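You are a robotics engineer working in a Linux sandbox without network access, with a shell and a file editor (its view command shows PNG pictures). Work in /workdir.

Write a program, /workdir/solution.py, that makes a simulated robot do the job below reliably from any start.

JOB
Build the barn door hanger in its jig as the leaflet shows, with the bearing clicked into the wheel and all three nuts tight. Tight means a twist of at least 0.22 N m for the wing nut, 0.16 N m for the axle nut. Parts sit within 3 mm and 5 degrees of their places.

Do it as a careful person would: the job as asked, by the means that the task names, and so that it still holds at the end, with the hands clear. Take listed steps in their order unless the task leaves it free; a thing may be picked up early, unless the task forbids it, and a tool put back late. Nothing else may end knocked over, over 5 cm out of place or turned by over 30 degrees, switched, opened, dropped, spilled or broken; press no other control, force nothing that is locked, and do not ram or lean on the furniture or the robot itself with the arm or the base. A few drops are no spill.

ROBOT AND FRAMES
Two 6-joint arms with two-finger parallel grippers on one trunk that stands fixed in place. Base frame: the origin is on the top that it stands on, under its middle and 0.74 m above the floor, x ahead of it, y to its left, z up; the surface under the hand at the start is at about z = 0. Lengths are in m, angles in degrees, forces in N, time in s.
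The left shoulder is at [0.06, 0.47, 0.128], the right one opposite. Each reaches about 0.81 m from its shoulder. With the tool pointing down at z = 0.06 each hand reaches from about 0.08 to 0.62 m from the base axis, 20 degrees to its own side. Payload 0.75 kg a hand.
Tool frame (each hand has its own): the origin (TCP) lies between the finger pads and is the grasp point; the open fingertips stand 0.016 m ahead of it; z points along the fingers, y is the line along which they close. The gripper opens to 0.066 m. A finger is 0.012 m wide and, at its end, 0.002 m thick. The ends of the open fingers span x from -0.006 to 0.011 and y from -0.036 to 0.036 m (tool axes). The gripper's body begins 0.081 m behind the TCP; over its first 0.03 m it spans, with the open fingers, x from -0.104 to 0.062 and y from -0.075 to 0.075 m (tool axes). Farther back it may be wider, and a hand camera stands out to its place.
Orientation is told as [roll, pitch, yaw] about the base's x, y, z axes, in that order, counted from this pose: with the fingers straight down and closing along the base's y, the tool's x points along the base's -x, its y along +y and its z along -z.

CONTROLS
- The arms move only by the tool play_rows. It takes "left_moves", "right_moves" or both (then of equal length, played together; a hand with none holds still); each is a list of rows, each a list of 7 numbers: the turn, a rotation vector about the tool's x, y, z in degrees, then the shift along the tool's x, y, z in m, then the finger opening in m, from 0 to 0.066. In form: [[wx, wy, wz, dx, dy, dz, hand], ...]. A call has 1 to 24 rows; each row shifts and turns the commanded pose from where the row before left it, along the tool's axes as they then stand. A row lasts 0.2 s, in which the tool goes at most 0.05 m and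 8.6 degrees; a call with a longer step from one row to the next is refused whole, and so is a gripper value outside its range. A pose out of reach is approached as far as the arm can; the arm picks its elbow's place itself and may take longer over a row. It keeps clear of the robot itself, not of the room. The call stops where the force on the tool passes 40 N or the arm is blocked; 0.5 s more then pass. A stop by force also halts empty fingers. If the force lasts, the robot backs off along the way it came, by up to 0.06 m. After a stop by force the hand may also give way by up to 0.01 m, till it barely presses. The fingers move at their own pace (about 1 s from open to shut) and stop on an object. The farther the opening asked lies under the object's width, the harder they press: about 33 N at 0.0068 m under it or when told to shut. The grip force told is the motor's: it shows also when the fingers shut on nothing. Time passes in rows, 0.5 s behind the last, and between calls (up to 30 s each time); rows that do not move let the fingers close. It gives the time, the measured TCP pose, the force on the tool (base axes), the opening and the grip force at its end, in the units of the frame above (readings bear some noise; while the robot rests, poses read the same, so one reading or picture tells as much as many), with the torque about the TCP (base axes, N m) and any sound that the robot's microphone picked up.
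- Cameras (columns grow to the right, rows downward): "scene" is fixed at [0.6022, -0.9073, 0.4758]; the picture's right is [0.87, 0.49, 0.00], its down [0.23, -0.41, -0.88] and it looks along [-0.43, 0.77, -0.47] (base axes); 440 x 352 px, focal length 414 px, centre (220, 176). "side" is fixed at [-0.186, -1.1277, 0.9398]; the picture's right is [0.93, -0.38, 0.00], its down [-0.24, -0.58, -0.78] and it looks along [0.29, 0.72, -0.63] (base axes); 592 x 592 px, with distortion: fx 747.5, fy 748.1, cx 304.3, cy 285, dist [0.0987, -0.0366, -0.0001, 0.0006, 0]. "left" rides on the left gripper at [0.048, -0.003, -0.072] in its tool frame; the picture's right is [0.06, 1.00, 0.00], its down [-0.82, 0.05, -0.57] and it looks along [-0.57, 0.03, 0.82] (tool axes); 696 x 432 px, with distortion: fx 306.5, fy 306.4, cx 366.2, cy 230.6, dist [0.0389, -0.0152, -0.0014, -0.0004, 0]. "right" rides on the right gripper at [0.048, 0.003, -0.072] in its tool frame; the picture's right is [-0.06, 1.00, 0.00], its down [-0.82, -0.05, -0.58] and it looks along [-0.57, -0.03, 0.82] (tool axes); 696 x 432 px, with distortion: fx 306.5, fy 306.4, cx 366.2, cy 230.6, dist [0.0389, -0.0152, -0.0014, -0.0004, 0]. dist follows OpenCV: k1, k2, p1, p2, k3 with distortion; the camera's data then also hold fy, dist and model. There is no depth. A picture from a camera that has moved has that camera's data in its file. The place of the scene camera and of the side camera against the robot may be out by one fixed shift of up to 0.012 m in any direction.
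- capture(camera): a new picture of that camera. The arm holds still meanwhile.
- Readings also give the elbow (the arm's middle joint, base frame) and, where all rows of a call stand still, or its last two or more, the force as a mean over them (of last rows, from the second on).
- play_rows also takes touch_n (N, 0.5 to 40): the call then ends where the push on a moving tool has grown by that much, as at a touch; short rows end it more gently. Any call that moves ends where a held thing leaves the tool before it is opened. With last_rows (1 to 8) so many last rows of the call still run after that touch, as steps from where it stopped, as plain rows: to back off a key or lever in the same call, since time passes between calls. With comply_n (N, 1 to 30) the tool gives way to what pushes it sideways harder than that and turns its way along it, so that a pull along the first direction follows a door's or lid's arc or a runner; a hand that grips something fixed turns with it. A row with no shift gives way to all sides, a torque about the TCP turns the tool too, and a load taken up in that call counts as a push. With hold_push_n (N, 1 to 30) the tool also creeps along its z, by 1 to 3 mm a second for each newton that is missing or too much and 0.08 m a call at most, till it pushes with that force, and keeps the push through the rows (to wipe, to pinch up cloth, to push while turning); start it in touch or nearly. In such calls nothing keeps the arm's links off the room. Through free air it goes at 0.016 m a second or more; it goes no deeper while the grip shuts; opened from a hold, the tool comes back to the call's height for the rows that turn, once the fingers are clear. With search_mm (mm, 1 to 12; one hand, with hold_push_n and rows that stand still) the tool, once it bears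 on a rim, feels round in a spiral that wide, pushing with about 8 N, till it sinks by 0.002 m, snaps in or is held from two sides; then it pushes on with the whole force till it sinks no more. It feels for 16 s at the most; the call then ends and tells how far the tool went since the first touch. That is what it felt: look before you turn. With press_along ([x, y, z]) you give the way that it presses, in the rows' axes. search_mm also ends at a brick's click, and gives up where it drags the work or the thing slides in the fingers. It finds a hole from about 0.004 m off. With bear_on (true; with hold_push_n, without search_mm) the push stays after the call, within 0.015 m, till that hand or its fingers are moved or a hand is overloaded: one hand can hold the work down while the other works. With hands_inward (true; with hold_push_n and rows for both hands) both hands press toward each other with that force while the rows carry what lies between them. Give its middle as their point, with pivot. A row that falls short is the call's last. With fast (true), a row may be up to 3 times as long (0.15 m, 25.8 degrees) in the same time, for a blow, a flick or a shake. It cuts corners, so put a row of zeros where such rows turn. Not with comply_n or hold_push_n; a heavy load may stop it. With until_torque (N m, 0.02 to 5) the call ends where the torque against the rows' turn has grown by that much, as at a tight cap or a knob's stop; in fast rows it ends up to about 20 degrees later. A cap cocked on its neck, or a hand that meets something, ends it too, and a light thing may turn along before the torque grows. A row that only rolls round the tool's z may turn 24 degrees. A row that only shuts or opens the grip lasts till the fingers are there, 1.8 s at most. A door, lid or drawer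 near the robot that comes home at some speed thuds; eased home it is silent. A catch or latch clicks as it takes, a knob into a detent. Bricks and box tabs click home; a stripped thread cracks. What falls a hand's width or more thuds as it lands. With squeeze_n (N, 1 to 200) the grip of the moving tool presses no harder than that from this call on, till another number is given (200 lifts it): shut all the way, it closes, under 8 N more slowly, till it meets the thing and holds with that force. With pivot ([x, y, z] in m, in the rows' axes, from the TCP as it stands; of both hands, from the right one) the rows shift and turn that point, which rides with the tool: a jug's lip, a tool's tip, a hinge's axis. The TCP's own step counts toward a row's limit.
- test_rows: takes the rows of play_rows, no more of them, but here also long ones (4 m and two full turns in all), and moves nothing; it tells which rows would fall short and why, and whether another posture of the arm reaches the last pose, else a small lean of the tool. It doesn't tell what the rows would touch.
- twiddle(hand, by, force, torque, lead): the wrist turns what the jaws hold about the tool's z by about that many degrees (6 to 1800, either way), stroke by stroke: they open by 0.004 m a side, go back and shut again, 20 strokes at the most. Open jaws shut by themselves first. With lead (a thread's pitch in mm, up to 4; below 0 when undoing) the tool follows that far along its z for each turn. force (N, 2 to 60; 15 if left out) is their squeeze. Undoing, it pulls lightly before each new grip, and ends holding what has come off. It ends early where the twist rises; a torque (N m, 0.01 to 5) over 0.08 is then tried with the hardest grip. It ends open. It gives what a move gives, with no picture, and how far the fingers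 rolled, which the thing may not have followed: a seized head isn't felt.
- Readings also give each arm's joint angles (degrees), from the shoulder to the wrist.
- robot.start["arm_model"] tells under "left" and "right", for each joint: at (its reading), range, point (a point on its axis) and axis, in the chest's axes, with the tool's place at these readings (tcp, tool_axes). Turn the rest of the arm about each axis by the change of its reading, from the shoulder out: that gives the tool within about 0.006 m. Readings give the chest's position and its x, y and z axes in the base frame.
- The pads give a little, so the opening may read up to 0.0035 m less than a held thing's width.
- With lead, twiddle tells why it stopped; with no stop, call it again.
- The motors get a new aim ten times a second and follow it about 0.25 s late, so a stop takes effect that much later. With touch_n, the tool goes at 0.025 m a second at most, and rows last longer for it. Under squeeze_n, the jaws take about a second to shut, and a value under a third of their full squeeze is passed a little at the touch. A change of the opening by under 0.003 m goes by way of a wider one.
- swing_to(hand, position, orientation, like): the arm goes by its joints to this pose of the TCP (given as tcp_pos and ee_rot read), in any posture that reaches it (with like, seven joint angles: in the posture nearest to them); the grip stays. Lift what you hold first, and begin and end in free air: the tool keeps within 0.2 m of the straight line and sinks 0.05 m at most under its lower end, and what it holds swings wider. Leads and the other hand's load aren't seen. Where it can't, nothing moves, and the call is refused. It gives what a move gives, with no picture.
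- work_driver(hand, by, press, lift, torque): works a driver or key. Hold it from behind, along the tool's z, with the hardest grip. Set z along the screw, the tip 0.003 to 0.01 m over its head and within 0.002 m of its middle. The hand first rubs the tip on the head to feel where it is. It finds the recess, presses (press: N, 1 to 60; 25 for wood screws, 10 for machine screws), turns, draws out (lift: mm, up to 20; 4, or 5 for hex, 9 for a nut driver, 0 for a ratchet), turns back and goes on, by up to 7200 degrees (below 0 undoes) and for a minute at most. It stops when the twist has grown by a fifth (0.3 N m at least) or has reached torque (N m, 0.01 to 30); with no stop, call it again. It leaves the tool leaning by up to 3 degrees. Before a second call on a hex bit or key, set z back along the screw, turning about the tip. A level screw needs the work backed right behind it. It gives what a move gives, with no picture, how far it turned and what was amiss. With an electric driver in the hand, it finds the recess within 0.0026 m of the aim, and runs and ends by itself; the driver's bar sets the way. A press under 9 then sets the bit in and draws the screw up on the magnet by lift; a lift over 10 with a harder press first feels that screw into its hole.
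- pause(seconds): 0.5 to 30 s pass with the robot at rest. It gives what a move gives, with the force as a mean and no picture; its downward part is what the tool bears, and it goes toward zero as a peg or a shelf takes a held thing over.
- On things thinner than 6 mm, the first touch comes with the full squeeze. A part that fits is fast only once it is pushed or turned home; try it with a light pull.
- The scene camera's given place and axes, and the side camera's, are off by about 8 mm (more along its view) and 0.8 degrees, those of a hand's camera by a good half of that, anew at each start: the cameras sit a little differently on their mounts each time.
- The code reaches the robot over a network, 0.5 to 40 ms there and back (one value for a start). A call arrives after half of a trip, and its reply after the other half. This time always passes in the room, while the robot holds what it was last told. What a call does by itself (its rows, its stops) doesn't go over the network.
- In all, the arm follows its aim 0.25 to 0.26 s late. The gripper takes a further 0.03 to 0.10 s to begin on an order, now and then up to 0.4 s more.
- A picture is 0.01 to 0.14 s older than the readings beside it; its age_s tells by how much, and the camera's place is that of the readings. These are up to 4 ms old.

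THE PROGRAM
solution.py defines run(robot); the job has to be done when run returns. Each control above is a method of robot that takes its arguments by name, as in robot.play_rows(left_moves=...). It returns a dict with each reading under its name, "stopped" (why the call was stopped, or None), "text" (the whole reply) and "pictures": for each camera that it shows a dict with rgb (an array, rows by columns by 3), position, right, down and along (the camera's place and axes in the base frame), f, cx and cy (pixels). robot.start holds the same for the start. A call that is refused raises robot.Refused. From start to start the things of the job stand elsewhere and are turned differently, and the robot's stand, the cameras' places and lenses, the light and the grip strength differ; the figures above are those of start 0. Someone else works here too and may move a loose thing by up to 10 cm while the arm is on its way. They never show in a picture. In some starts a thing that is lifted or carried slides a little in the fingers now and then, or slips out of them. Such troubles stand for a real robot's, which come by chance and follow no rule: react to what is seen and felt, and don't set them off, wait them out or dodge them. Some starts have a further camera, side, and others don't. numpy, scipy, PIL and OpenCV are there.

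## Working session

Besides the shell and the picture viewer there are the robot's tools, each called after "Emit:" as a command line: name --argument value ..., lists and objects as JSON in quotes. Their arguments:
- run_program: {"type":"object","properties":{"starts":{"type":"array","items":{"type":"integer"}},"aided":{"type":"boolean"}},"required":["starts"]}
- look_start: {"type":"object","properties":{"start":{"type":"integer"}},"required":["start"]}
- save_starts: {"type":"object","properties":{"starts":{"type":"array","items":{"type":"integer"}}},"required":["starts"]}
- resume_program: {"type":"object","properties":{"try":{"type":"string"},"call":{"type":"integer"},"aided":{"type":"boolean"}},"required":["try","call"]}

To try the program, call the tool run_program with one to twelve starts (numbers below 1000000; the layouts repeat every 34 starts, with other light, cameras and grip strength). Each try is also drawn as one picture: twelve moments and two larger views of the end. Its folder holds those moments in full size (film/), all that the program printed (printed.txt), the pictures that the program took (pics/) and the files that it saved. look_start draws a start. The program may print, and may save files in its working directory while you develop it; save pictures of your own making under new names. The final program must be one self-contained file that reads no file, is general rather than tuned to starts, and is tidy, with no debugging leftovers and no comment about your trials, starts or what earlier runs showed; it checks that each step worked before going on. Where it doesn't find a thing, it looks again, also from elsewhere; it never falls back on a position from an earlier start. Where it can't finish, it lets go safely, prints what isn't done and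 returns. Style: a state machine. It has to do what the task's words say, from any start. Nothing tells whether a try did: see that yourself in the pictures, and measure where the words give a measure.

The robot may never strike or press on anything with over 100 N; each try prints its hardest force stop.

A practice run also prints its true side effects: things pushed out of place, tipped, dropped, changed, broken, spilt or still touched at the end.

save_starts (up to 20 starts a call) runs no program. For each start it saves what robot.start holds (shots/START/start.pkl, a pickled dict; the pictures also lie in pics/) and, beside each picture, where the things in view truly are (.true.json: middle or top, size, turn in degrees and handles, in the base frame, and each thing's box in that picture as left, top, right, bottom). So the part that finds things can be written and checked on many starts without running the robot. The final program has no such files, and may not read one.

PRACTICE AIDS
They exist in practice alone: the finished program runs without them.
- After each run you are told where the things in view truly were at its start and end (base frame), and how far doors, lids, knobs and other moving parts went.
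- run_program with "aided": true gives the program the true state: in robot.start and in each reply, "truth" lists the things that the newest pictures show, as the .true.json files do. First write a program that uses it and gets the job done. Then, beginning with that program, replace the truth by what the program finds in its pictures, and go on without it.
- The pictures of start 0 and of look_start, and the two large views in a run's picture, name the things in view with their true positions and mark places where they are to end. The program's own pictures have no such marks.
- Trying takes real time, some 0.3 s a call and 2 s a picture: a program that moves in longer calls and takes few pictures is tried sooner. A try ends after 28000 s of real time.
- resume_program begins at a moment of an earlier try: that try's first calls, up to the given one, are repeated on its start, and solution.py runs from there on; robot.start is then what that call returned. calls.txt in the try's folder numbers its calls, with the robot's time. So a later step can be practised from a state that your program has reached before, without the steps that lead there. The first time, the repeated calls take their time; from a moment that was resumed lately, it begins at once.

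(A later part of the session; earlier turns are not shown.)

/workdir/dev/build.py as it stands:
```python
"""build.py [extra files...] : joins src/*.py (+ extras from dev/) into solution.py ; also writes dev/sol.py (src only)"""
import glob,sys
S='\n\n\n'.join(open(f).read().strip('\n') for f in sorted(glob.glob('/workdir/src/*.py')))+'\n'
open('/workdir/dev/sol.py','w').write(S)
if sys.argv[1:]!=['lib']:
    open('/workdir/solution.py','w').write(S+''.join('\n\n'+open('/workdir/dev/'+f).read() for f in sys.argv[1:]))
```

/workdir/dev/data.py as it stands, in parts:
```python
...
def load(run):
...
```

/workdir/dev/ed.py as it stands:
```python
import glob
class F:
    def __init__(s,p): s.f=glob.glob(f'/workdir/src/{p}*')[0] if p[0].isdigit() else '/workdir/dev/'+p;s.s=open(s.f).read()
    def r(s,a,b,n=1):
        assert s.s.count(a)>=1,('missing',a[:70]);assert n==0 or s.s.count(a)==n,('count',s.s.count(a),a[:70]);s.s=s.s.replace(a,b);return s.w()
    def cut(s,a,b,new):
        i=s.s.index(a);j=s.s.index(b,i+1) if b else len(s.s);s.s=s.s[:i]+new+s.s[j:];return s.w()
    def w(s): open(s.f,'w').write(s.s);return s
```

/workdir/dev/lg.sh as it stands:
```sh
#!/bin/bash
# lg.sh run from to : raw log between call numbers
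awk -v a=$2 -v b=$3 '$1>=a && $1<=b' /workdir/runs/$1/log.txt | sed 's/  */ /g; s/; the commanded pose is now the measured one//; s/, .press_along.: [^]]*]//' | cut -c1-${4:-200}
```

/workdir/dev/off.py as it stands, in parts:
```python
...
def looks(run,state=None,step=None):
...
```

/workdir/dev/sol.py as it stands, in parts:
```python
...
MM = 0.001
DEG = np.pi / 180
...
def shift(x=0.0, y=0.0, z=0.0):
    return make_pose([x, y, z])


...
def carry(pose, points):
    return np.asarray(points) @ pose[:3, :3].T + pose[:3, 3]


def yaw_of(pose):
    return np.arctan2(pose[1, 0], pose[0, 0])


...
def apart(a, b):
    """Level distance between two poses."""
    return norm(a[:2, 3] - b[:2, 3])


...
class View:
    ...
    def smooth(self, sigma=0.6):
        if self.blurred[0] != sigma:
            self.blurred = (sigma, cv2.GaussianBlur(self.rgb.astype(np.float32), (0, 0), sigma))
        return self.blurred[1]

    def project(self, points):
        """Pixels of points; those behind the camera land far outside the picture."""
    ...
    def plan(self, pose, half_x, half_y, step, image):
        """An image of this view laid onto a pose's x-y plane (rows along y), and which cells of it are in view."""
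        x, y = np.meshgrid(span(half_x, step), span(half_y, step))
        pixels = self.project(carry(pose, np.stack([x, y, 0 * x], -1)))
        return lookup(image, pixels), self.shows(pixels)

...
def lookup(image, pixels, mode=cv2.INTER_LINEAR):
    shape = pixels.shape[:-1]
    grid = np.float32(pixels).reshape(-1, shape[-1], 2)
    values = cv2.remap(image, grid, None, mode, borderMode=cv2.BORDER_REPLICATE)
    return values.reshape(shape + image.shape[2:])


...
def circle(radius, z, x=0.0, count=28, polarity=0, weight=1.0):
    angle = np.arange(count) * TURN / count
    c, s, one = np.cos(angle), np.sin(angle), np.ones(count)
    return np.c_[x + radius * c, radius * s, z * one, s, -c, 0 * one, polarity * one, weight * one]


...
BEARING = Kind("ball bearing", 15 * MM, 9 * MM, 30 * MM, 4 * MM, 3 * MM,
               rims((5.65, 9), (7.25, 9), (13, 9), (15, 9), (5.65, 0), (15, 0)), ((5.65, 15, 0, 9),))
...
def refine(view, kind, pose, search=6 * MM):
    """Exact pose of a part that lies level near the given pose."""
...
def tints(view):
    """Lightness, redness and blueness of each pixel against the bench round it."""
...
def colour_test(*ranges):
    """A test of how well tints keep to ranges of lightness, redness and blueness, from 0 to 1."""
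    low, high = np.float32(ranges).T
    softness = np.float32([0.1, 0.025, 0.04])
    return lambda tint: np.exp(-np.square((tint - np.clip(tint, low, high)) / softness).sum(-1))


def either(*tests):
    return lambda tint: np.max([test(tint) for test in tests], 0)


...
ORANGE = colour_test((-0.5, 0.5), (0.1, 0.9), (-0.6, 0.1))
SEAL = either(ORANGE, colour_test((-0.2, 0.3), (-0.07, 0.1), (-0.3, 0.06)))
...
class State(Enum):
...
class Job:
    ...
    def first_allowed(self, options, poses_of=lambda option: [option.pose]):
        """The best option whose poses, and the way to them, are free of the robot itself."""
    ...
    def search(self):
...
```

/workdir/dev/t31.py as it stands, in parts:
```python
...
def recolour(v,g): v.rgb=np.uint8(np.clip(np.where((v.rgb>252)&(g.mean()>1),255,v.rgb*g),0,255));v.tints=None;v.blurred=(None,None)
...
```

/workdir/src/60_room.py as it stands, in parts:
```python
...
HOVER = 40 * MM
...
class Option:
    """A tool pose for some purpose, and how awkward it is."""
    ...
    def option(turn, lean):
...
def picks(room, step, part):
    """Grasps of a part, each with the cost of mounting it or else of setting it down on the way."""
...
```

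```bash
cd /workdir; dev/lg.sh 044_start259 107 152 190; dev/lg.sh 044_start259 186 199 190
```

```text
107 # fit fit_stile sup 0.98 n 50 [ 0. -0.02 -0.34 -0. -0.19 -0.26]
107 # fit fit_stile sup 0.85 n 118 [0.24 0.03 0.04 0.19 0.01 0.01]
107 # hold [ 3.8 0.01 19.95] under 33.3 yaw 179.3
107 # STATE AIM door stile cpu 24
108 allows<first_allowed<aim test_rows every row is in reach
109 135s l travel<aim 21 | 130.9 -12.0 97.3 | -3.9 -1.2 -91.5 |F 0 0 2 |T -0.13 |g 53.3 30 
110 136s l look<look<measure_hold 1 | 130.7 -11.9 97.0 | -4.0 -1.2 -91.5 |F 1 -1 1 |T -0.06 |g 53.3 31 
111 # fit fit_stile sup 0.94 n 50 [ 0. 0.01 -0.09 -0. -0.05 -0.04]
111 # fit fit_stile sup 0.76 n 118 [-0.29 -0.01 0.15 -0.18 0.07 -0.01]
111 # fit sight_studs sup 0.73 n 88 [ 0.33 -0.68 0.03 -0.29 -0.38 -0.16]
111 # fit sight_studs sup 0.74 n 62 [ 0.07 -0.06 0. 0. 0. 0. ]
112 137s l move<aim 3 | 193.2 -18.6 95.8 | -3.2 -1.7 -91.3 |F -4 13 -3 |T 0.14 |g 53.3 31 
113 138s l move<aim 1 | 191.8 -20.1 90.3 | -3.6 -2.0 -91.9 |F -1 2 1 |T 0.15 |g 53.3 31 
113 # plan left cost 0.03 [-73.88 506.87 70.87 16.82 0.16 0.29] stroke 0
113 # hold [ 3.79 0. 19.89] under 61.7 yaw 179.4
113 # STATE INSERT door stile cpu 24
114 138s l nudge<sink<insert 1 | 191.2 -20.0 87.1 | -3.6 -2.0 -92.3 |F 0 -1 2 |T 0.11 |g 53.3 31 
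115 139s l nudge<sink<insert 1 | 191.6 -20.7 84.9 | -3.6 -2.1 -92.3 |F 0 -1 4 |T 0.10 |g 53.3 31 
116 140s l nudge<sink<insert 1 | 191.6 -20.8 84.8 | -3.7 -2.1 -92.5 |F 1 -4 7 |T 0.08 |g 53.3 31 
117 141s l nudge<sink<insert 1 | 191.6 -20.8 84.8 | -3.7 -2.1 -92.5 |F 0 -5 8 |T 0.08 |g 53.3 31 
118 141s l nudge<sink<insert 1 | 191.6 -20.8 84.8 | -3.7 -2.1 -92.5 |F 2 -8 9 |T 0.14 |g 53.3 31 
119 142s l nudge<sink<insert 1 | 191.6 -20.8 84.8 | -3.6 -2.4 -92.6 |F 2 -10 8 |T 0.10 |g 53.3 31 
120 143s l nudge<sink<insert 1 | 191.6 -20.8 84.7 | -3.5 -2.7 -92.6 |F 1 -10 10 |T 0.15 |g 53.3 30 
121 149s l insert 2 | 190.9 -16.0 74.1 | -3.0 -5.0 -92.5 |F 1 -0 0 |T -0.02 |g 53.3 30 {'hold_push_n': 8, 'search_mm': 4} {'stopped': 'stopped in row 2 (left hand): it sank and bears again, 
122 150s l nudge<sink<lower 1 | 190.7 -16.0 73.8 | -2.7 -5.5 -92.6 |F 2 -2 10 |T -0.08 |g 53.3 31 
123 150s l nudge<sink<lower 1 | 190.8 -16.7 73.5 | -2.6 -5.8 -92.5 |F 1 1 15 |T -0.06 |g 53.3 32 
124 151s l ease<lower<insert 1 | 191.0 -16.7 73.4 | -2.6 -5.8 -92.5 |F 1 -0 12 |T -0.05 |g 53.3 31 
124 # under 44.4 off [-1.75 1.82 -6.56]
124 # STATE RELEASE door stile cpu 24
125 152s l set_grip<release 2 | 190.9 -16.5 66.3 | -2.7 -5.8 -92.4 |F 1 -1 3 |T -0.06 |g 66.0 0 
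126 153s l move<rise<release 2 | 190.3 -15.9 88.9 | -3.0 -5.5 -92.5 |F 1 -1 -5 |T -0.12 |g 66.0 0 
126 # STATE CHECK door stile cpu 24
127 154s l travel<check 3 | 189.7 4.0 97.7 | -3.2 -2.0 -92.8 |F 2 -5 2 |T 0.07 |g 66.0 0 
128 155s l look<look<check 1 | 189.7 4.1 97.4 | -3.2 -1.9 -92.8 |F 0 -4 2 |T 0.13 |g 66.0 0 
129 # fit sight_studs sup 0.41 n 216 [-0. -0.89 -0.85 -0.02 -0.04 -0.07]
129 # fit sight_studs sup 0.23 n 124 [ 0.02 0.13 0. -0. 0. 0. ]
129 # fit fit_stile sup 0.92 n 65 [ -1.89 -0.56 23.2 0.36 -10.17 -1.71]
129 # fit fit_stile sup 0.85 n 134 [ 1.23 -0.04 0.07 -0.34 -0.19 -0.05]
129 # height 40.8
129 # STATE REGRIP door stile cpu 24
130 allows<first_allowed<plan_upright test_rows every row is in reach
131 156s l travel<come_over_stud<regrip 3 | 194.7 -16.5 94.1 | -3.4 -2.5 -92.6 |F -2 6 1 |T -0.14 |g 66.0 0 
132 157s l move<come_over_stud<regrip 1 | 188.4 -21.6 85.9 | -3.3 -2.8 -92.7 |F 1 -1 3 |T -0.15 |g 66.0 0 
133 158s l nudge<sink<regrip 1 | 188.0 -20.7 77.7 | -3.3 -2.8 -92.7 |F -0 -0 4 |T 0.11 |g 66.0 0 
134 158s l nudge<sink<regrip 1 | 190.0 -18.9 73.2 | -3.3 -2.8 -92.6 |F -1 -1 4 |T 0.11 |g 66.0 0 
135 159s l nudge<sink<regrip 1 | 190.3 -18.7 70.4 | -3.2 -2.8 -92.7 |F 0 -1 3 |T 0.11 |g 66.0 0 
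136 160s l nudge<sink<regrip 1 | 191.0 -17.8 67.4 | -3.5 -2.1 -92.6 |F -4 12 0 |T 0.12 |g 66.0 0 
137 161s l set_grip<close_on<regrip 2 | 191.1 -17.8 67.8 | -3.7 -1.8 -92.7 |F -4 7 1 |T 0.13 |g 53.3 31 
138 162s l nudge<sink<lower 1 | 191.1 -17.8 67.7 | -3.4 -2.6 -92.7 |F 1 -4 11 |T -0.04 |g 53.3 31 
139 162s l ease<lower<regrip 1 | 191.1 -17.7 67.7 | -3.4 -2.6 -92.6 |F 0 2 8 |T 0.00 |g 53.3 30 
139 # STATE RELEASE door stile cpu 24
140 164s l set_grip<release 2 | 190.7 -18.2 64.1 | -3.6 -2.3 -92.6 |F -1 3 2 |T -0.01 |g 66.0 0 
141 164s l move<rise<release 2 | 191.7 -18.6 90.2 | -3.6 -2.4 -92.8 |F 1 -1 -5 |T 0.07 |g 66.0 0 
141 # STATE CHECK door stile cpu 24
142 166s l travel<check 3 | 191.2 2.8 93.8 | -3.4 -1.8 -92.9 |F 2 -12 -0 |T 0.13 |g 66.0 0 
143 166s l look<look<check 1 | 191.2 3.3 92.9 | -3.5 -1.7 -92.9 |F 2 -12 0 |T 0.14 |g 66.0 0 
144 # fit sight_studs sup 0.37 n 210 [ 0.84 -0.99 -0.71 -0.03 -0.07 -0.06]
144 # fit sight_studs sup 0.19 n 124 [ 0.02 0.24 0. -0. -0. 0. ]
144 # fit fit_stile sup 0.86 n 65 [ -1.88 -1.24 22.36 0.27 -10.25 -1.84]
144 # fit fit_stile sup 0.84 n 134 [ 1.45 0. 0.05 -0.13 -0.16 -0.04]
144 # height 39.9
144 # STATE REGRIP door stile cpu 25
145 allows<first_allowed<plan_upright test_rows every row is in reach
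146 168s l travel<come_over_stud<regrip 3 | 193.1 -18.9 101.1 | -3.3 -2.8 -93.0 |F -1 4 2 |T -0.13 |g 66.0 0 
147 168s l move<come_over_stud<regrip 1 | 187.8 -20.9 86.4 | -3.2 -2.6 -93.1 |F -0 -1 3 |T -0.16 |g 66.0 0 
148 169s l nudge<sink<regrip 1 | 187.8 -20.4 78.1 | -3.2 -2.6 -93.0 |F -1 -1 4 |T 0.14 |g 66.0 0 
149 170s l nudge<sink<regrip 1 | 190.1 -19.6 72.1 | -3.2 -2.5 -93.0 |F 0 -1 3 |T 0.10 |g 66.0 0 
150 170s l nudge<sink<regrip 1 | 190.4 -19.3 68.5 | -3.1 -2.5 -93.0 |F -0 -2 4 |T 0.11 |g 66.0 0 
151 172s l set_grip<close_on<regrip 2 | 190.7 -18.5 66.9 | -3.2 -2.4 -93.0 |F -3 9 0 |T 0.10 |g 53.3 31 
152 173s l move<rise<regrip 2 | 191.4 -18.3 95.0 | -3.3 -2.2 -93.2 |F -0 -1 -5 |T -0.05 |g 53.3 31 
152 # STATE RELAY door stile cpu 25
186 203s l move<aim 3 | 192.5 -16.6 95.0 | -2.7 -1.8 -91.1 |F -4 13 -3 |T 0.14 |g 53.3 31 
187 203s l move<aim 1 | 191.7 -17.9 90.8 | -2.7 -2.1 -91.3 |F 1 -0 2 |T 0.01 |g 53.3 31 
187 # plan left cost 0.03 [-73.87 504.73 70.59 16.23 0.8 0.11] stroke 0
187 # hold [ 2.32 -0.12 19.6 ] under 62.7 yaw -180.0
187 # STATE INSERT door stile cpu 27
188 204s l nudge<sink<insert 1 | 190.7 -17.5 86.4 | -2.7 -1.9 -91.3 |F 1 -0 2 |T 0.07 |g 53.3 31 
189 205s l nudge<sink<insert 1 | 191.0 -17.6 82.7 | -2.8 -1.7 -91.5 |F -1 1 2 |T 0.14 |g 53.3 31 
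190 205s l nudge<sink<insert 1 | 190.9 -18.8 81.5 | -2.8 -1.9 -91.5 |F -1 -2 2 |T 0.13 |g 53.3 30 
191 206s l nudge<sink<insert 1 | 190.9 -17.6 79.1 | -2.8 -1.8 -91.6 |F 1 -3 2 |T 0.11 |g 53.3 31 
192 207s l nudge<sink<insert 1 | 190.8 -17.9 78.1 | -2.8 -1.8 -91.7 |F 0 -3 5 |T 0.09 |g 53.3 31 
193 208s l nudge<sink<insert 1 | 191.5 -17.5 75.7 | -2.7 -1.9 -91.7 |F -0 -2 2 |T 0.13 |g 53.3 31 
194 208s l nudge<sink<insert 1 | 191.7 -17.3 72.1 | -2.7 -1.9 -91.7 |F -0 -1 2 |T 0.10 |g 53.3 31 
195 209s l nudge<sink<lower 1 | 191.4 -17.1 63.0 | -2.7 -1.9 -91.6 |F 1 -1 3 |T -0.01 |g 53.3 31 
196 210s l nudge<sink<lower 1 | 191.3 -16.6 54.6 | -2.6 -2.0 -91.6 |F 1 -0 2 |T 0.03 |g 53.3 31 
197 210s l nudge<sink<lower 1 | 191.2 -16.7 48.8 | -2.6 -2.0 -91.5 |F 0 -1 2 |T 0.04 |g 53.3 31 
198 211s l nudge<sink<lower 1 | 191.5 -16.8 45.0 | -2.6 -2.0 -91.6 |F -1 0 5 |T 0.08 |g 53.3 31 
198 # under 16.8 off [ -0.95 1.21 -34.16]
198 # STATE RELEASE door stile cpu 27
199 212s l set_grip<release 2 | 191.1 -16.5 44.8 | -2.8 -1.9 -91.6 |F -1 2 2 |T 0.11 |g 66.0 0 
```

```bash
cd /workdir/dev; cat > e7.py <<'EOF'
from ed import F
F('60').r('''

def ranked(options):''','''
    def descent(self):
        return [self.pose @ shift(z=-HOVER), self.pose]


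def ranked(options):''')
F('70').r('''        choices = [(self.first_allowed(picks(self.room, self.step, part),
                                       lambda option: [option.pose @ shift(z=-HOVER), option.pose]), part)
''','''        choices = [(self.first_allowed(picks(self.room, self.step, part), Option.descent), part)
''').cut('''        grasp = pose @ inv(part.pose) @ self.plan.pose
''','''    def search(self):''','''        grasp = pose @ inv(part.pose) @ self.plan.pose
        as_planned = apart(grasp, self.plan.pose) < 12 * MM and abs(yaw_of(inv(grasp) @ self.plan.pose)) < 12 * DEG
        part.pose, self.plan.pose = pose, grasp
        return State.GRASP if as_planned and self.first_allowed([self.plan], Option.descent) else State.CHOOSE

''')
EOF
python3 e7.py; sed -n '/^class Option/,/^def ranked/p' ../src/60_room.py; export OMP_NUM_THREADS=1; time timeout 570 python3 t31.py s 0 043 044 045
```

```text
class Option:
    """A tool pose for some purpose, and how awkward it is."""
    cost: float
    arm: Arm
    pose: np.ndarray
    stroke: float = 0.0         # how far the wrist may roll from it
    outlook: np.ndarray = None  # a pose beside it from which to look
    hold: np.ndarray = None     # the pose in the tool's frame that a toppled nut is taken to have

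    def descent(self):
        return [self.pose @ shift(z=-HOVER), self.pose]


def ranked(options):
043_start255 2 228 (0.24, -0.33) ['miss ball bearing', 'miss washer', 'extra washer', 'check spacer@429 [ 1.  1. -2.]', 'approach ball bearing@473 None', 'approach ball bearing@495 None']
043_start259 6 228 (0.2, -0.15) ['extra spacer', 'check outer wing nut@244 [ 1. -1. -2.]', 'check inner wing nut@349 [ 1.  0. -2.]']
043_start260 7 120 (0.2, -0.15) ['check inner wing nut@419 [ 0. -1.  2.]']
043_start261 8 228 (-0.02, -0.08) ['miss washer', 'extra washer']
043_start263 10 228 (0.24, -0.33) ['miss ball bearing']
045_start266 14 228 (0.2, -0.15) ['check washer@513 [ 0.  1. -3.]']
045_start269 17 120 (-0.02, -0.08) ['PLAIN approach door stile@97']
045_start270 18 228 (0.24, -0.33) ['PLAIN approach ball bearing@412']
045_start272 20 228 (0.02, -0.2) ['check inner wing nut@333 [ 1.  0. -2.]']
045_start273 21 120 (0.02, -0.2) ['extra ball bearing']
045_start274 22 228 (0.2, -0.15) ['check outer wing nut@234 [ 1. -0. -2.]']
real	6m27.769s
user	12m37.042s
sys	0m5.903s
```

```bash
cd /workdir/dev; python3 - <<'EOF'
from ed import F
F('40').r("colour_test((-0.2, 0.3), (-0.07, 0.1), (-0.3, 0.06))","colour_test((-0.2, 0.3), (-0.15, 0.1), (-0.3, 0.06))")
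EOF
export OMP_NUM_THREADS=1; cat > t33.py <<'EOF'
from t31 import *
if __name__=='__main__':
    with Pool(2) as p: p.map(one,[('043_start255',2),('043_start263',10),('045_start273',2),('045_start270',6)],1)
    ims=[]
    for l,v in looks('043_start255','approach',5):
        target=228*np.exp([.24,0,-.33]);recolour(v,target/v.arm.bench);v.arm.bench=np.float32(target)
        f=refine(v,BEARING,l['part'],.008)
        print([np.median(lookup(tints(v),v.project(carry(f.pose,circle(r*MM,.009)[:,:3]))),0) for r in(2,6.5,10,14,20)],[np.median(lookup(v.smooth(),v.project(carry(f.pose,circle(r*MM,.009)[:,:3]))),0).round() for r in(10,14)])
EOF
python3 t33.py
```

```text
multiprocessing.pool.RemoteTraceback: 
"""
Traceback (most recent call last):
  File "/workdir/dev/t31.py", line 15, in one
    if 's' in sys.argv[1]:
              ~~~~~~~~^^^
IndexError: list index out of range
"""

The above exception was the direct cause of the following exception:

Traceback (most recent call last):
  File "/workdir/dev/t33.py", line 3, in <module>
    with Pool(2) as p: p.map(one,[('043_start255',2),('043_start263',10),('045_start273',2),('045_start270',6)],1)
                       ~~~~~^^^^^^^^^^^^^^^^^^^^^^^^^^^^^^^^^^^^^^^^^^^^^^^^^^^^^^^^^^^^^^^^^^^^^^^^^^^^^^^^^^^^^^
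IndexError: list index out of range
```

```bash
cd /workdir/dev; export OMP_NUM_THREADS=1; python3 t33.py s
```

```text
043_start263 10 228 (0.24, -0.33) ['miss ball bearing']
043_start255 2 228 (0.24, -0.33) ['miss ball bearing', 'miss washer', 'extra washer', 'check spacer@429 [ 1.  1. -2.]', 'approach ball bearing@473 None']
045_start270 6 228 (0.2, -0.15) ['PLAIN approach ball bearing@412']
[array([-1.13,  0.  ,  0.04], dtype=float32), array([ 0.18, -0.18,  0.24], dtype=float32), array([-0.26,  0.05, -0.36], dtype=float32), array([ 0.26, -0.12,  0.2 ], dtype=float32), array([-0.01, -0.  , -0.  ], dtype=float32)] [array([255., 193.,  94.], dtype=float32), array([255., 255., 254.], dtype=float32)]
[array([-0.81,  0.02,  0.02], dtype=float32), array([ 0.25, -0.12,  0.2 ], dtype=float32), array([-0.15, -0.1 , -0.32], dtype=float32), array([ 0.26, -0.12,  0.2 ], dtype=float32), array([ 0.04, -0.  ,  0.  ], dtype=float32)] [array([255., 224., 115.], dtype=float32), array([255., 255., 255.], dtype=float32)]
```

```bash
cd /workdir/dev; python3 - <<'EOF'
from ed import F
F('40').r("SEAL = either(ORANGE, colour_test((-0.2, 0.3), (-0.15, 0.1), (-0.3, 0.06)))","WARM = colour_test((-0.5, 0.5), (-0.15, 0.9), (-0.6, 0.06))").r("11.5, SEAL)","11.5, WARM)")
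EOF
export OMP_NUM_THREADS=1; python3 - <<'EOF'
import pickle,numpy as np
R=pickle.load(open('/tmp/b.pkl','rb'));A=np.array([r[5] for r in R if r[2]=='check']);print(len(A),A.min(0),A.max(0))
EOF
time timeout 570 python3 t31.py s 0 043 044 045
```

```text
101 [-0.42162383  0.17753589 -0.47604945] [-0.03027996  0.61671257 -0.05048937]
043_start255 2 228 (0.24, -0.33) ['miss ball bearing', 'miss washer', 'extra washer', 'check spacer@429 [ 1.  1. -2.]']
043_start259 6 228 (0.2, -0.15) ['extra spacer', 'check outer wing nut@244 [ 1. -1. -2.]', 'check inner wing nut@349 [ 1.  0. -2.]']
043_start260 7 120 (0.2, -0.15) ['check inner wing nut@419 [ 0. -1.  2.]']
043_start261 8 228 (-0.02, -0.08) ['miss washer', 'extra washer']
043_start263 10 228 (0.24, -0.33) ['miss ball bearing']
045_start266 14 228 (0.2, -0.15) ['check washer@513 [ 0.  1. -3.]']
045_start269 17 120 (-0.02, -0.08) ['PLAIN approach door stile@97']
045_start270 18 228 (0.24, -0.33) ['PLAIN approach ball bearing@412']
045_start272 20 228 (0.02, -0.2) ['check inner wing nut@333 [ 1.  0. -2.]']
045_start273 21 120 (0.02, -0.2) ['extra ball bearing']
045_start274 22 228 (0.2, -0.15) ['check outer wing nut@234 [ 1. -0. -2.]']
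real	6m27.022s
user	12m33.684s
sys	0m6.070s
```

```bash
cd /workdir; python3 dev/lint.py; python3 dev/build.py h.py g.py
```

```text
unused global run
undefined set()
```

Emit:
run_program --starts '[278,279,280,281,282,283,284,285,286,287,288,289]'

```text
start 278: the program ran to its end; ended at 720 s after 584 calls; force stops 0; side effects: none; picture: runs/046_start278/film.png
truly, at the start (base frame, m): door stile middle [0.357, 0.044, 0.01], turned -148.0 degrees; spacer middle [0.345, -0.224, 0.005], turned -21.0 degrees; roller wheel middle [0.015, -0.181, 0.008], turned 63.0 degrees; washer middle [0.195, -0.425, 0.015], turned -90.0 degrees; wing nut middle [0.266, 0.168, 0.01], turned 136.0 degrees; wing nut middle [0.062, 0.106, 0.01], turned 176.0 degrees; ball bearing middle [0.311, -0.08, 0.005], turned 84.0 degrees; axle nut middle [0.298, -0.195, 0.007], turned 109.0 degrees; hanger strap middle [0.195, -0.099, 0.039], turned -90.0 degrees; leaflet middle [0.519, -0.432, 0.133], turned -95.0 degrees
truly, at the end (base frame, m): door stile middle [0.196, -0.014, 0.026], turned -91.0 degrees; spacer middle [0.195, -0.206, 0.022], turned -6.0 degrees; roller wheel middle [0.195, -0.206, 0.035], turned 36.0 degrees; washer middle [0.195, -0.206, 0.047], turned -25.0 degrees; wing nut middle [0.195, 0.005, 0.046], turned 153.0 degrees; wing nut middle [0.195, -0.075, 0.046], turned 145.0 degrees; ball bearing middle [0.195, -0.206, 0.041], turned 87.0 degrees; axle nut middle [0.194, -0.206, 0.056], turned -74.0 degrees; leaflet middle [0.519, -0.432, 0.133], turned -95.0 degrees
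door stile: done
outer wing nut: done
inner wing nut: done
spacer: done
roller wheel: done
ball bearing: done
washer: done
axle nut: done
the hanger is built

start 279: the program ran to its end; ended at 731 s after 583 calls; force stops 0; side effects: none; picture: runs/046_start279/film.png
truly, at the start (base frame, m): door stile middle [0.109, 0.133, 0.01], turned -80.0 degrees; spacer middle [0.221, -0.409, 0.005], turned -62.0 degrees; roller wheel middle [0.389, -0.26, 0.008], turned -119.0 degrees; washer middle [0.369, -0.446, 0.015], turned -47.0 degrees; wing nut middle [0.245, -0.195, 0.01], turned -56.0 degrees; wing nut middle [-0.021, -0.205, 0.01], turned 128.0 degrees; ball bearing middle [0.456, -0.32, 0.005], turned -133.0 degrees; axle nut middle [0.305, -0.346, 0.007], turned 155.0 degrees; hanger strap middle [0.137, -0.215, 0.039], turned -45.0 degrees; leaflet middle [0.574, -0.182, 0.133], turned -54.0 degrees
truly, at the end (base frame, m): door stile middle [0.078, -0.156, 0.026], turned -45.0 degrees; spacer middle [0.213, -0.29, 0.022], turned -61.0 degrees; roller wheel middle [0.213, -0.29, 0.035], turned -55.0 degrees; washer middle [0.213, -0.29, 0.047], turned -45.0 degrees; wing nut middle [0.12, -0.197, 0.046], turned -31.0 degrees; wing nut middle [0.064, -0.141, 0.046], turned 168.0 degrees; ball bearing middle [0.213, -0.29, 0.041], turned -57.0 degrees; axle nut middle [0.213, -0.29, 0.056], turned -38.0 degrees
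door stile: done
outer wing nut: done
inner wing nut: done
spacer: done
roller wheel: done
ball bearing: done
washer: done
axle nut: done
the hanger is built

start 280: the program ran to its end; ended at 855 s after 709 calls; force stops 0; side effects: none; picture: runs/046_start280/film.png
truly, at the start (base frame, m): door stile middle [0.421, 0.004, 0.01], turned -46.0 degrees; spacer middle [0.105, -0.362, 0.005], turned -157.0 degrees; roller wheel middle [0.343, -0.173, 0.008], turned -49.0 degrees; washer middle [0.245, -0.425, 0.015], turned -90.0 degrees; wing nut middle [0.353, 0.255, 0.01], turned -164.0 degrees; wing nut middle [0.191, 0.304, 0.01], turned 58.0 degrees; ball bearing middle [0.198, -0.329, 0.005], turned 95.0 degrees; axle nut middle [0.318, -0.4, 0.007], turned 119.0 degrees; hanger strap middle [0.245, -0.099, 0.039], turned -90.0 degrees; leaflet middle [0.555, -0.401, 0.133], turned -104.0 degrees
truly, at the end (base frame, m): door stile middle [0.245, -0.014, 0.026], turned -89.0 degrees; spacer middle [0.245, -0.206, 0.022], turned -153.0 degrees; roller wheel middle [0.245, -0.206, 0.035], turned -40.0 degrees; washer middle [0.244, -0.207, 0.047], turned -34.0 degrees; wing nut middle [0.245, 0.005, 0.046], turned -172.0 degrees; wing nut middle [0.245, -0.075, 0.046], turned -115.0 degrees; ball bearing middle [0.245, -0.206, 0.041], turned 102.0 degrees; axle nut middle [0.245, -0.206, 0.056], turned -51.0 degrees; leaflet middle [0.555, -0.401, 0.133], turned -104.0 degrees
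grasp: stopped in row 4 (left hand): the held thing left the tool; the commanded pose is now the measured one
door stile: done
outer wing nut: done
screw: the fingers closed to 23 mm, not on the wing nut
inner wing nut: done
spacer: done
roller wheel: done
ball bearing: done
washer: done
axle nut: done
the hanger is built

start 281: the program ran to its end; ended at 718 s after 572 calls; force stops 0; side effects: none; picture: runs/046_start281/film.png
truly, at the start (base frame, m): door stile middle [0.433, 0.059, 0.01], turned -57.0 degrees; spacer middle [0.191, -0.314, 0.005], turned 171.0 degrees; roller wheel middle [0.029, -0.279, 0.008], turned -172.0 degrees; washer middle [0.195, -0.425, 0.015], turned -90.0 degrees; wing nut middle [0.162, 0.213, 0.01], turned 175.0 degrees; wing nut middle [0.266, 0.3, 0.01], turned -170.0 degrees; ball bearing middle [0.318, -0.452, 0.005], turned 35.0 degrees; axle nut middle [0.279, -0.021, 0.007], turned 128.0 degrees; hanger strap middle [0.195, -0.099, 0.039], turned -90.0 degrees; leaflet middle [0.52, -0.426, 0.133], turned -97.0 degrees
truly, at the end (base frame, m): door stile middle [0.196, -0.015, 0.026], turned -90.0 degrees; spacer middle [0.194, -0.207, 0.022], turned 169.0 degrees; roller wheel middle [0.195, -0.207, 0.035], turned 142.0 degrees; washer middle [0.195, -0.207, 0.047], turned -27.0 degrees; wing nut middle [0.195, -0.076, 0.046], turned -159.0 degrees; wing nut middle [0.195, 0.004, 0.046], turned -178.0 degrees; ball bearing middle [0.195, -0.207, 0.041], turned 48.0 degrees; axle nut middle [0.194, -0.207, 0.056], turned 175.0 degrees; leaflet middle [0.52, -0.426, 0.133], turned -97.0 degrees
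door stile: done
outer wing nut: done
inner wing nut: done
spacer: done
roller wheel: done
ball bearing: done
washer: done
axle nut: done
the hanger is built

start 282: the program ran to its end; ended at 746 s after 578 calls; force stops 0; side effects: none; picture: runs/046_start282/film.png
truly, at the start (base frame, m): door stile middle [0.331, 0.2, 0.01], turned 13.0 degrees; spacer middle [0.213, -0.065, 0.005], turned -137.0 degrees; roller wheel middle [0.245, -0.145, 0.008], turned -110.0 degrees; washer middle [0.145, -0.375, 0.015], turned -90.0 degrees; wing nut middle [0.273, -0.011, 0.01], turned -1.0 degrees; wing nut middle [0.109, 0.208, 0.01], turned -163.0 degrees; ball bearing middle [0.325, -0.165, 0.005], turned -82.0 degrees; axle nut middle [0.224, -0.28, 0.007], turned 27.0 degrees; hanger strap middle [0.145, -0.049, 0.039], turned -90.0 degrees; leaflet middle [0.495, -0.403, 0.133], turned -100.0 degrees
truly, at the end (base frame, m): door stile middle [0.145, 0.035, 0.026], turned -90.0 degrees; spacer middle [0.144, -0.156, 0.022], turned -65.0 degrees; roller wheel middle [0.145, -0.155, 0.035], turned -81.0 degrees; washer middle [0.144, -0.156, 0.047], turned -46.0 degrees; wing nut middle [0.145, 0.055, 0.046], turned 0.0 degrees; wing nut middle [0.145, -0.025, 0.046], turned -1.0 degrees; ball bearing middle [0.145, -0.155, 0.041], turned -53.0 degrees; axle nut middle [0.144, -0.156, 0.056], turned -171.0 degrees; leaflet middle [0.495, -0.403, 0.133], turned -100.0 degrees
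door stile: done
outer wing nut: done
inner wing nut: done
spacer: done
roller wheel: done
ball bearing: done
washer: done
axle nut: done
the hanger is built

start 283: the program ran to its end; ended at 750 s after 598 calls; force stops 0; side effects: none; picture: runs/046_start283/film.png
truly, at the start (base frame, m): door stile middle [0.46, -0.009, 0.01], turned -175.0 degrees; spacer middle [0.472, -0.111, 0.005], turned 7.0 degrees; roller wheel middle [0.359, -0.252, 0.008], turned 36.0 degrees; washer middle [0.246, -0.375, 0.015], turned -95.0 degrees; wing nut middle [0.09, 0.041, 0.01], turned -22.0 degrees; wing nut middle [0.188, 0.187, 0.01], turned 109.0 degrees; ball bearing middle [0.38, -0.169, 0.005], turned -166.0 degrees; axle nut middle [0.142, -0.297, 0.007], turned 35.0 degrees; hanger strap middle [0.245, -0.049, 0.039], turned -90.0 degrees; leaflet middle [0.582, -0.401, 0.133], turned -101.0 degrees
truly, at the end (base frame, m): door stile middle [0.245, 0.034, 0.026], turned -91.0 degrees; spacer middle [0.244, -0.157, 0.022], turned 21.0 degrees; roller wheel middle [0.245, -0.156, 0.035], turned 50.0 degrees; washer middle [0.245, -0.157, 0.047], turned -38.0 degrees; wing nut middle [0.245, -0.026, 0.046], turned 12.0 degrees; wing nut middle [0.245, 0.054, 0.046], turned -167.0 degrees; ball bearing middle [0.245, -0.156, 0.041], turned -152.0 degrees; axle nut middle [0.244, -0.157, 0.056], turned -176.0 degrees; leaflet middle [0.582, -0.401, 0.133], turned -101.0 degrees
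door stile: done
outer wing nut: done
inner wing nut: done
spacer: done
roller wheel: done
ball bearing: done
washer: done
axle nut: done
the hanger is built

start 284: the program ran to its end; ended at 716 s after 585 calls; force stops 0; side effects: none; picture: runs/046_start284/film.png
truly, at the start (base frame, m): door stile middle [0.371, 0.028, 0.01], turned 159.0 degrees; spacer middle [0.072, -0.237, 0.005], turned -42.0 degrees; roller wheel middle [0.299, -0.196, 0.008], turned 146.0 degrees; washer middle [0.195, -0.425, 0.015], turned -90.0 degrees; wing nut middle [0.305, 0.173, 0.01], turned -107.0 degrees; wing nut middle [0.276, 0.277, 0.01], turned -92.0 degrees; ball bearing middle [0.333, -0.357, 0.005], turned 88.0 degrees; axle nut middle [0.451, -0.152, 0.007], turned 17.0 degrees; hanger strap middle [0.195, -0.099, 0.039], turned -90.0 degrees; leaflet middle [0.54, -0.463, 0.133], turned -98.0 degrees
truly, at the end (base frame, m): door stile middle [0.196, -0.014, 0.026], turned -91.0 degrees; spacer middle [0.195, -0.206, 0.022], turned -71.0 degrees; roller wheel middle [0.195, -0.206, 0.035], turned 164.0 degrees; washer middle [0.194, -0.206, 0.047], turned -25.0 degrees; wing nut middle [0.195, -0.075, 0.046], turned -14.0 degrees; wing nut middle [0.195, 0.005, 0.046], turned 0.0 degrees; ball bearing middle [0.195, -0.206, 0.041], turned 122.0 degrees; axle nut middle [0.194, -0.206, 0.056], turned -172.0 degrees; leaflet middle [0.54, -0.463, 0.133], turned -98.0 degrees
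door stile: done
outer wing nut: done
inner wing nut: done
spacer: done
roller wheel: done
ball bearing: done
washer: done
axle nut: done
the hanger is built

start 285: the program ran to its end; ended at 741 s after 609 calls; force stops 0; side effects: none; picture: runs/046_start285/film.png
truly, at the start (base frame, m): door stile middle [0.069, -0.224, 0.01], turned 87.0 degrees; spacer middle [0.061, 0.241, 0.005], turned -30.0 degrees; roller wheel middle [0.31, -0.34, 0.008], turned 89.0 degrees; washer middle [-0.014, 0.163, 0.015], turned 135.0 degrees; wing nut middle [0.5, -0.187, 0.01], turned -109.0 degrees; wing nut middle [0.421, 0.001, 0.01], turned -44.0 degrees; ball bearing middle [0.079, 0.118, 0.005], turned 166.0 degrees; axle nut middle [0.141, 0.166, 0.007], turned 29.0 degrees
truly, at the end (base frame, m): door stile middle [0.276, -0.129, 0.026], turned 135.0 degrees; spacer middle [0.141, 0.008, 0.022], turned -20.0 degrees; roller wheel middle [0.141, 0.008, 0.035], turned 139.0 degrees; washer middle [0.141, 0.008, 0.047], turned -169.0 degrees; wing nut middle [0.29, -0.142, 0.046], turned -46.0 degrees; wing nut middle [0.233, -0.085, 0.046], turned -38.0 degrees; ball bearing middle [0.141, 0.008, 0.041], turned 159.0 degrees; axle nut middle [0.141, 0.008, 0.056], turned -175.0 degrees
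door stile: done
outer wing nut: done
inner wing nut: done
spacer: done
roller wheel: done
ball bearing: done
washer: done
axle nut: done
the hanger is built

start 286: the program ran to its end; ended at 760 s after 601 calls; force stops 0; side effects: none; picture: runs/046_start286/film.png
truly, at the start (base frame, m): door stile middle [0.399, 0.003, 0.01], turned -84.0 degrees; spacer middle [0.245, -0.364, 0.005], turned 28.0 degrees; roller wheel middle [0.261, -0.293, 0.008], turned -93.0 degrees; washer middle [0.195, -0.425, 0.015], turned -90.0 degrees; wing nut middle [0.146, 0.181, 0.01], turned -112.0 degrees; wing nut middle [0.374, 0.246, 0.01], turned -18.0 degrees; ball bearing middle [0.314, -0.026, 0.005], turned 103.0 degrees; axle nut middle [0.04, -0.244, 0.007], turned -1.0 degrees; hanger strap middle [0.195, -0.099, 0.039], turned -90.0 degrees; leaflet middle [0.524, -0.428, 0.133], turned -99.0 degrees
truly, at the end (base frame, m): door stile middle [0.195, -0.015, 0.026], turned -89.0 degrees; spacer middle [0.194, -0.206, 0.022], turned 60.0 degrees; roller wheel middle [0.194, -0.206, 0.035], turned -151.0 degrees; washer middle [0.194, -0.206, 0.047], turned -27.0 degrees; wing nut middle [0.195, -0.075, 0.046], turned 41.0 degrees; wing nut middle [0.195, 0.005, 0.046], turned 136.0 degrees; ball bearing middle [0.194, -0.206, 0.041], turned 105.0 degrees; axle nut middle [0.194, -0.206, 0.056], turned 121.0 degrees; leaflet middle [0.524, -0.428, 0.133], turned -99.0 degrees
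door stile: done
outer wing nut: done
inner wing nut: done
spacer: done
roller wheel: done
ball bearing: done
washer: done
axle nut: done
the hanger is built

start 287: the program ran to its end; ended at 747 s after 577 calls; force stops 0; side effects: none; picture: runs/046_start287/film.png
truly, at the start (base frame, m): door stile middle [0.363, 0.112, 0.01], turned 90.0 degrees; spacer middle [0.282, -0.031, 0.005], turned 104.0 degrees; roller wheel middle [0.289, -0.258, 0.008], turned 77.0 degrees; washer middle [0.195, -0.425, 0.015], turned -90.0 degrees; wing nut middle [0.418, 0.295, 0.01], turned 16.0 degrees; wing nut middle [0.093, 0.054, 0.01], turned 157.0 degrees; ball bearing middle [0.371, -0.168, 0.005], turned 116.0 degrees; axle nut middle [0.325, -0.338, 0.007], turned -21.0 degrees; hanger strap middle [0.195, -0.099, 0.039], turned -90.0 degrees; leaflet middle [0.529, -0.441, 0.133], turned -99.0 degrees
truly, at the end (base frame, m): door stile middle [0.196, -0.014, 0.026], turned -91.0 degrees; spacer middle [0.194, -0.205, 0.022], turned 106.0 degrees; roller wheel middle [0.194, -0.206, 0.035], turned 108.0 degrees; washer middle [0.194, -0.206, 0.047], turned -28.0 degrees; wing nut middle [0.195, 0.005, 0.046], turned -36.0 degrees; wing nut middle [0.195, -0.075, 0.046], turned -28.0 degrees; ball bearing middle [0.194, -0.206, 0.041], turned 137.0 degrees; axle nut middle [0.194, -0.206, 0.056], turned 168.0 degrees; leaflet middle [0.529, -0.441, 0.133], turned -99.0 degrees
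door stile: done
outer wing nut: done
inner wing nut: done
spacer: done
roller wheel: done
ball bearing: done
washer: done
axle nut: done
the hanger is built

start 288: the program ran to its end; ended at 723 s after 583 calls; force stops 0; side effects: none; picture: runs/046_start288/film.png
truly, at the start (base frame, m): door stile middle [0.378, 0.095, 0.01], turned 180.0 degrees; spacer middle [0.412, -0.158, 0.005], turned -127.0 degrees; roller wheel middle [0.016, -0.2, 0.008], turned -75.0 degrees; washer middle [0.195, -0.425, 0.015], turned -90.0 degrees; wing nut middle [0.208, 0.209, 0.01], turned 116.0 degrees; wing nut middle [0.322, -0.03, 0.01], turned -98.0 degrees; ball bearing middle [0.387, -0.082, 0.005], turned -49.0 degrees; axle nut middle [0.287, -0.24, 0.007], turned 127.0 degrees; hanger strap middle [0.195, -0.099, 0.039], turned -90.0 degrees; leaflet middle [0.515, -0.403, 0.133], turned -91.0 degrees
truly, at the end (base frame, m): door stile middle [0.195, -0.014, 0.026], turned -91.0 degrees; spacer middle [0.195, -0.205, 0.022], turned 133.0 degrees; roller wheel middle [0.195, -0.206, 0.035], turned -118.0 degrees; washer middle [0.195, -0.206, 0.047], turned -26.0 degrees; wing nut middle [0.195, 0.005, 0.046], turned 173.0 degrees; wing nut middle [0.195, -0.075, 0.046], turned -32.0 degrees; ball bearing middle [0.195, -0.206, 0.041], turned -32.0 degrees; axle nut middle [0.195, -0.206, 0.056], turned -58.0 degrees; leaflet middle [0.515, -0.403, 0.133], turned -91.0 degrees
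door stile: done
outer wing nut: done
inner wing nut: done
spacer: done
roller wheel: done
ball bearing: done
washer: done
axle nut: done
the hanger is built

start 289: the program ran to its end; ended at 791 s after 617 calls; force stops 0; side effects: none; picture: runs/046_start289/film.png
truly, at the start (base frame, m): door stile middle [0.139, 0.145, 0.01], turned 164.0 degrees; spacer middle [0.476, -0.409, 0.005], turned 156.0 degrees; roller wheel middle [0.282, -0.151, 0.008], turned -46.0 degrees; washer middle [0.37, -0.444, 0.015], turned -49.0 degrees; wing nut middle [0.14, -0.102, 0.01], turned 44.0 degrees; ball bearing middle [0.233, -0.544, 0.005], turned 0.0 degrees; axle nut middle [0.451, -0.301, 0.007], turned -34.0 degrees; hanger strap middle [0.137, -0.215, 0.039], turned -45.0 degrees; leaflet middle [0.621, -0.23, 0.133], turned -57.0 degrees
truly, at the end (base frame, m): door stile middle [0.077, -0.154, 0.026], turned -45.0 degrees; spacer middle [0.212, -0.291, 0.022], turned -167.0 degrees; roller wheel middle [0.212, -0.291, 0.035], turned -57.0 degrees; washer middle [0.212, -0.291, 0.047], turned -50.0 degrees; wing nut middle [0.064, -0.141, 0.046], turned 164.0 degrees; wing nut middle [0.12, -0.198, 0.046], turned -26.0 degrees; ball bearing middle [0.212, -0.291, 0.041], turned 82.0 degrees; axle nut middle [0.212, -0.291, 0.056], turned -165.0 degrees
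door stile: done
outer wing nut: done
inner wing nut: done
spacer: done
roller wheel: done
ball bearing: done
washer: done
axle nut: done
the hanger is built
```

```bash
cd /workdir; python3 dev/rep.py 046; grep -n "EXC" runs/046_start280/log.txt
```

```text
278 cal 1.94 Fz 17.0 CLICK:ball | 
279 cal 1.59 Fz 21.0 INSERT:space | seek:outer@170 SEARC:inner@237 APPRO:inner@242
280 cal 2.14 Fz 16.0 INSERT:axle | RECOV:door@107 SEARC:door@110 APPRO:door@115 seek:outer@201 RELAY:inner@284 APPRO:inner@294 AIM:inner@310 OOR:inner@346 OOR:inner@351 RECOV:inner@363 REGRI:inner@369 seek:rolle@532
281 cal 2.08 Fz 21.0 CLICK:ball | 
282 cal 2.29 Fz 16.0 CLICK:ball | seek:outer@167 seek:inner@264 OOR:washe@472
283 cal 1.86 Fz 20.0 CLICK:ball | seek:inner@263 AIM:inner@264
284 cal 1.78 Fz 16.0 INSERT:ball | 
285 cal 2.33 Fz 14.0 INSERT:inner | RELAY:inner@245 APPRO:inner@256 AIM:inner@272 SEARC:axle@530 APPRO:axle@535
286 cal 1.64 Fz 15.0 CLICK:ball | seek:outer@164 SEARC:inner@242 APPRO:inner@247
287 cal 1.64 Fz 21.0 INSERT:rolle | seek:washe@494
288 cal 1.56 Fz 19.0 CLICK:ball | OOR:washe@475
289 cal 1.77 Fz 17.0 SCREW:inner | RELAY:door@111 APPRO:door@123 AIM:door@136 RELAY:inner@275 APPRO:inner@287 AIM:inner@304
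105:107 # EXC Trouble('stopped in row 4 (left hand): the held thing left the tool; the commanded pose is now the measured one')
434:363 # EXC Trouble('the fingers closed to 23 mm, not on the wing nut')
```

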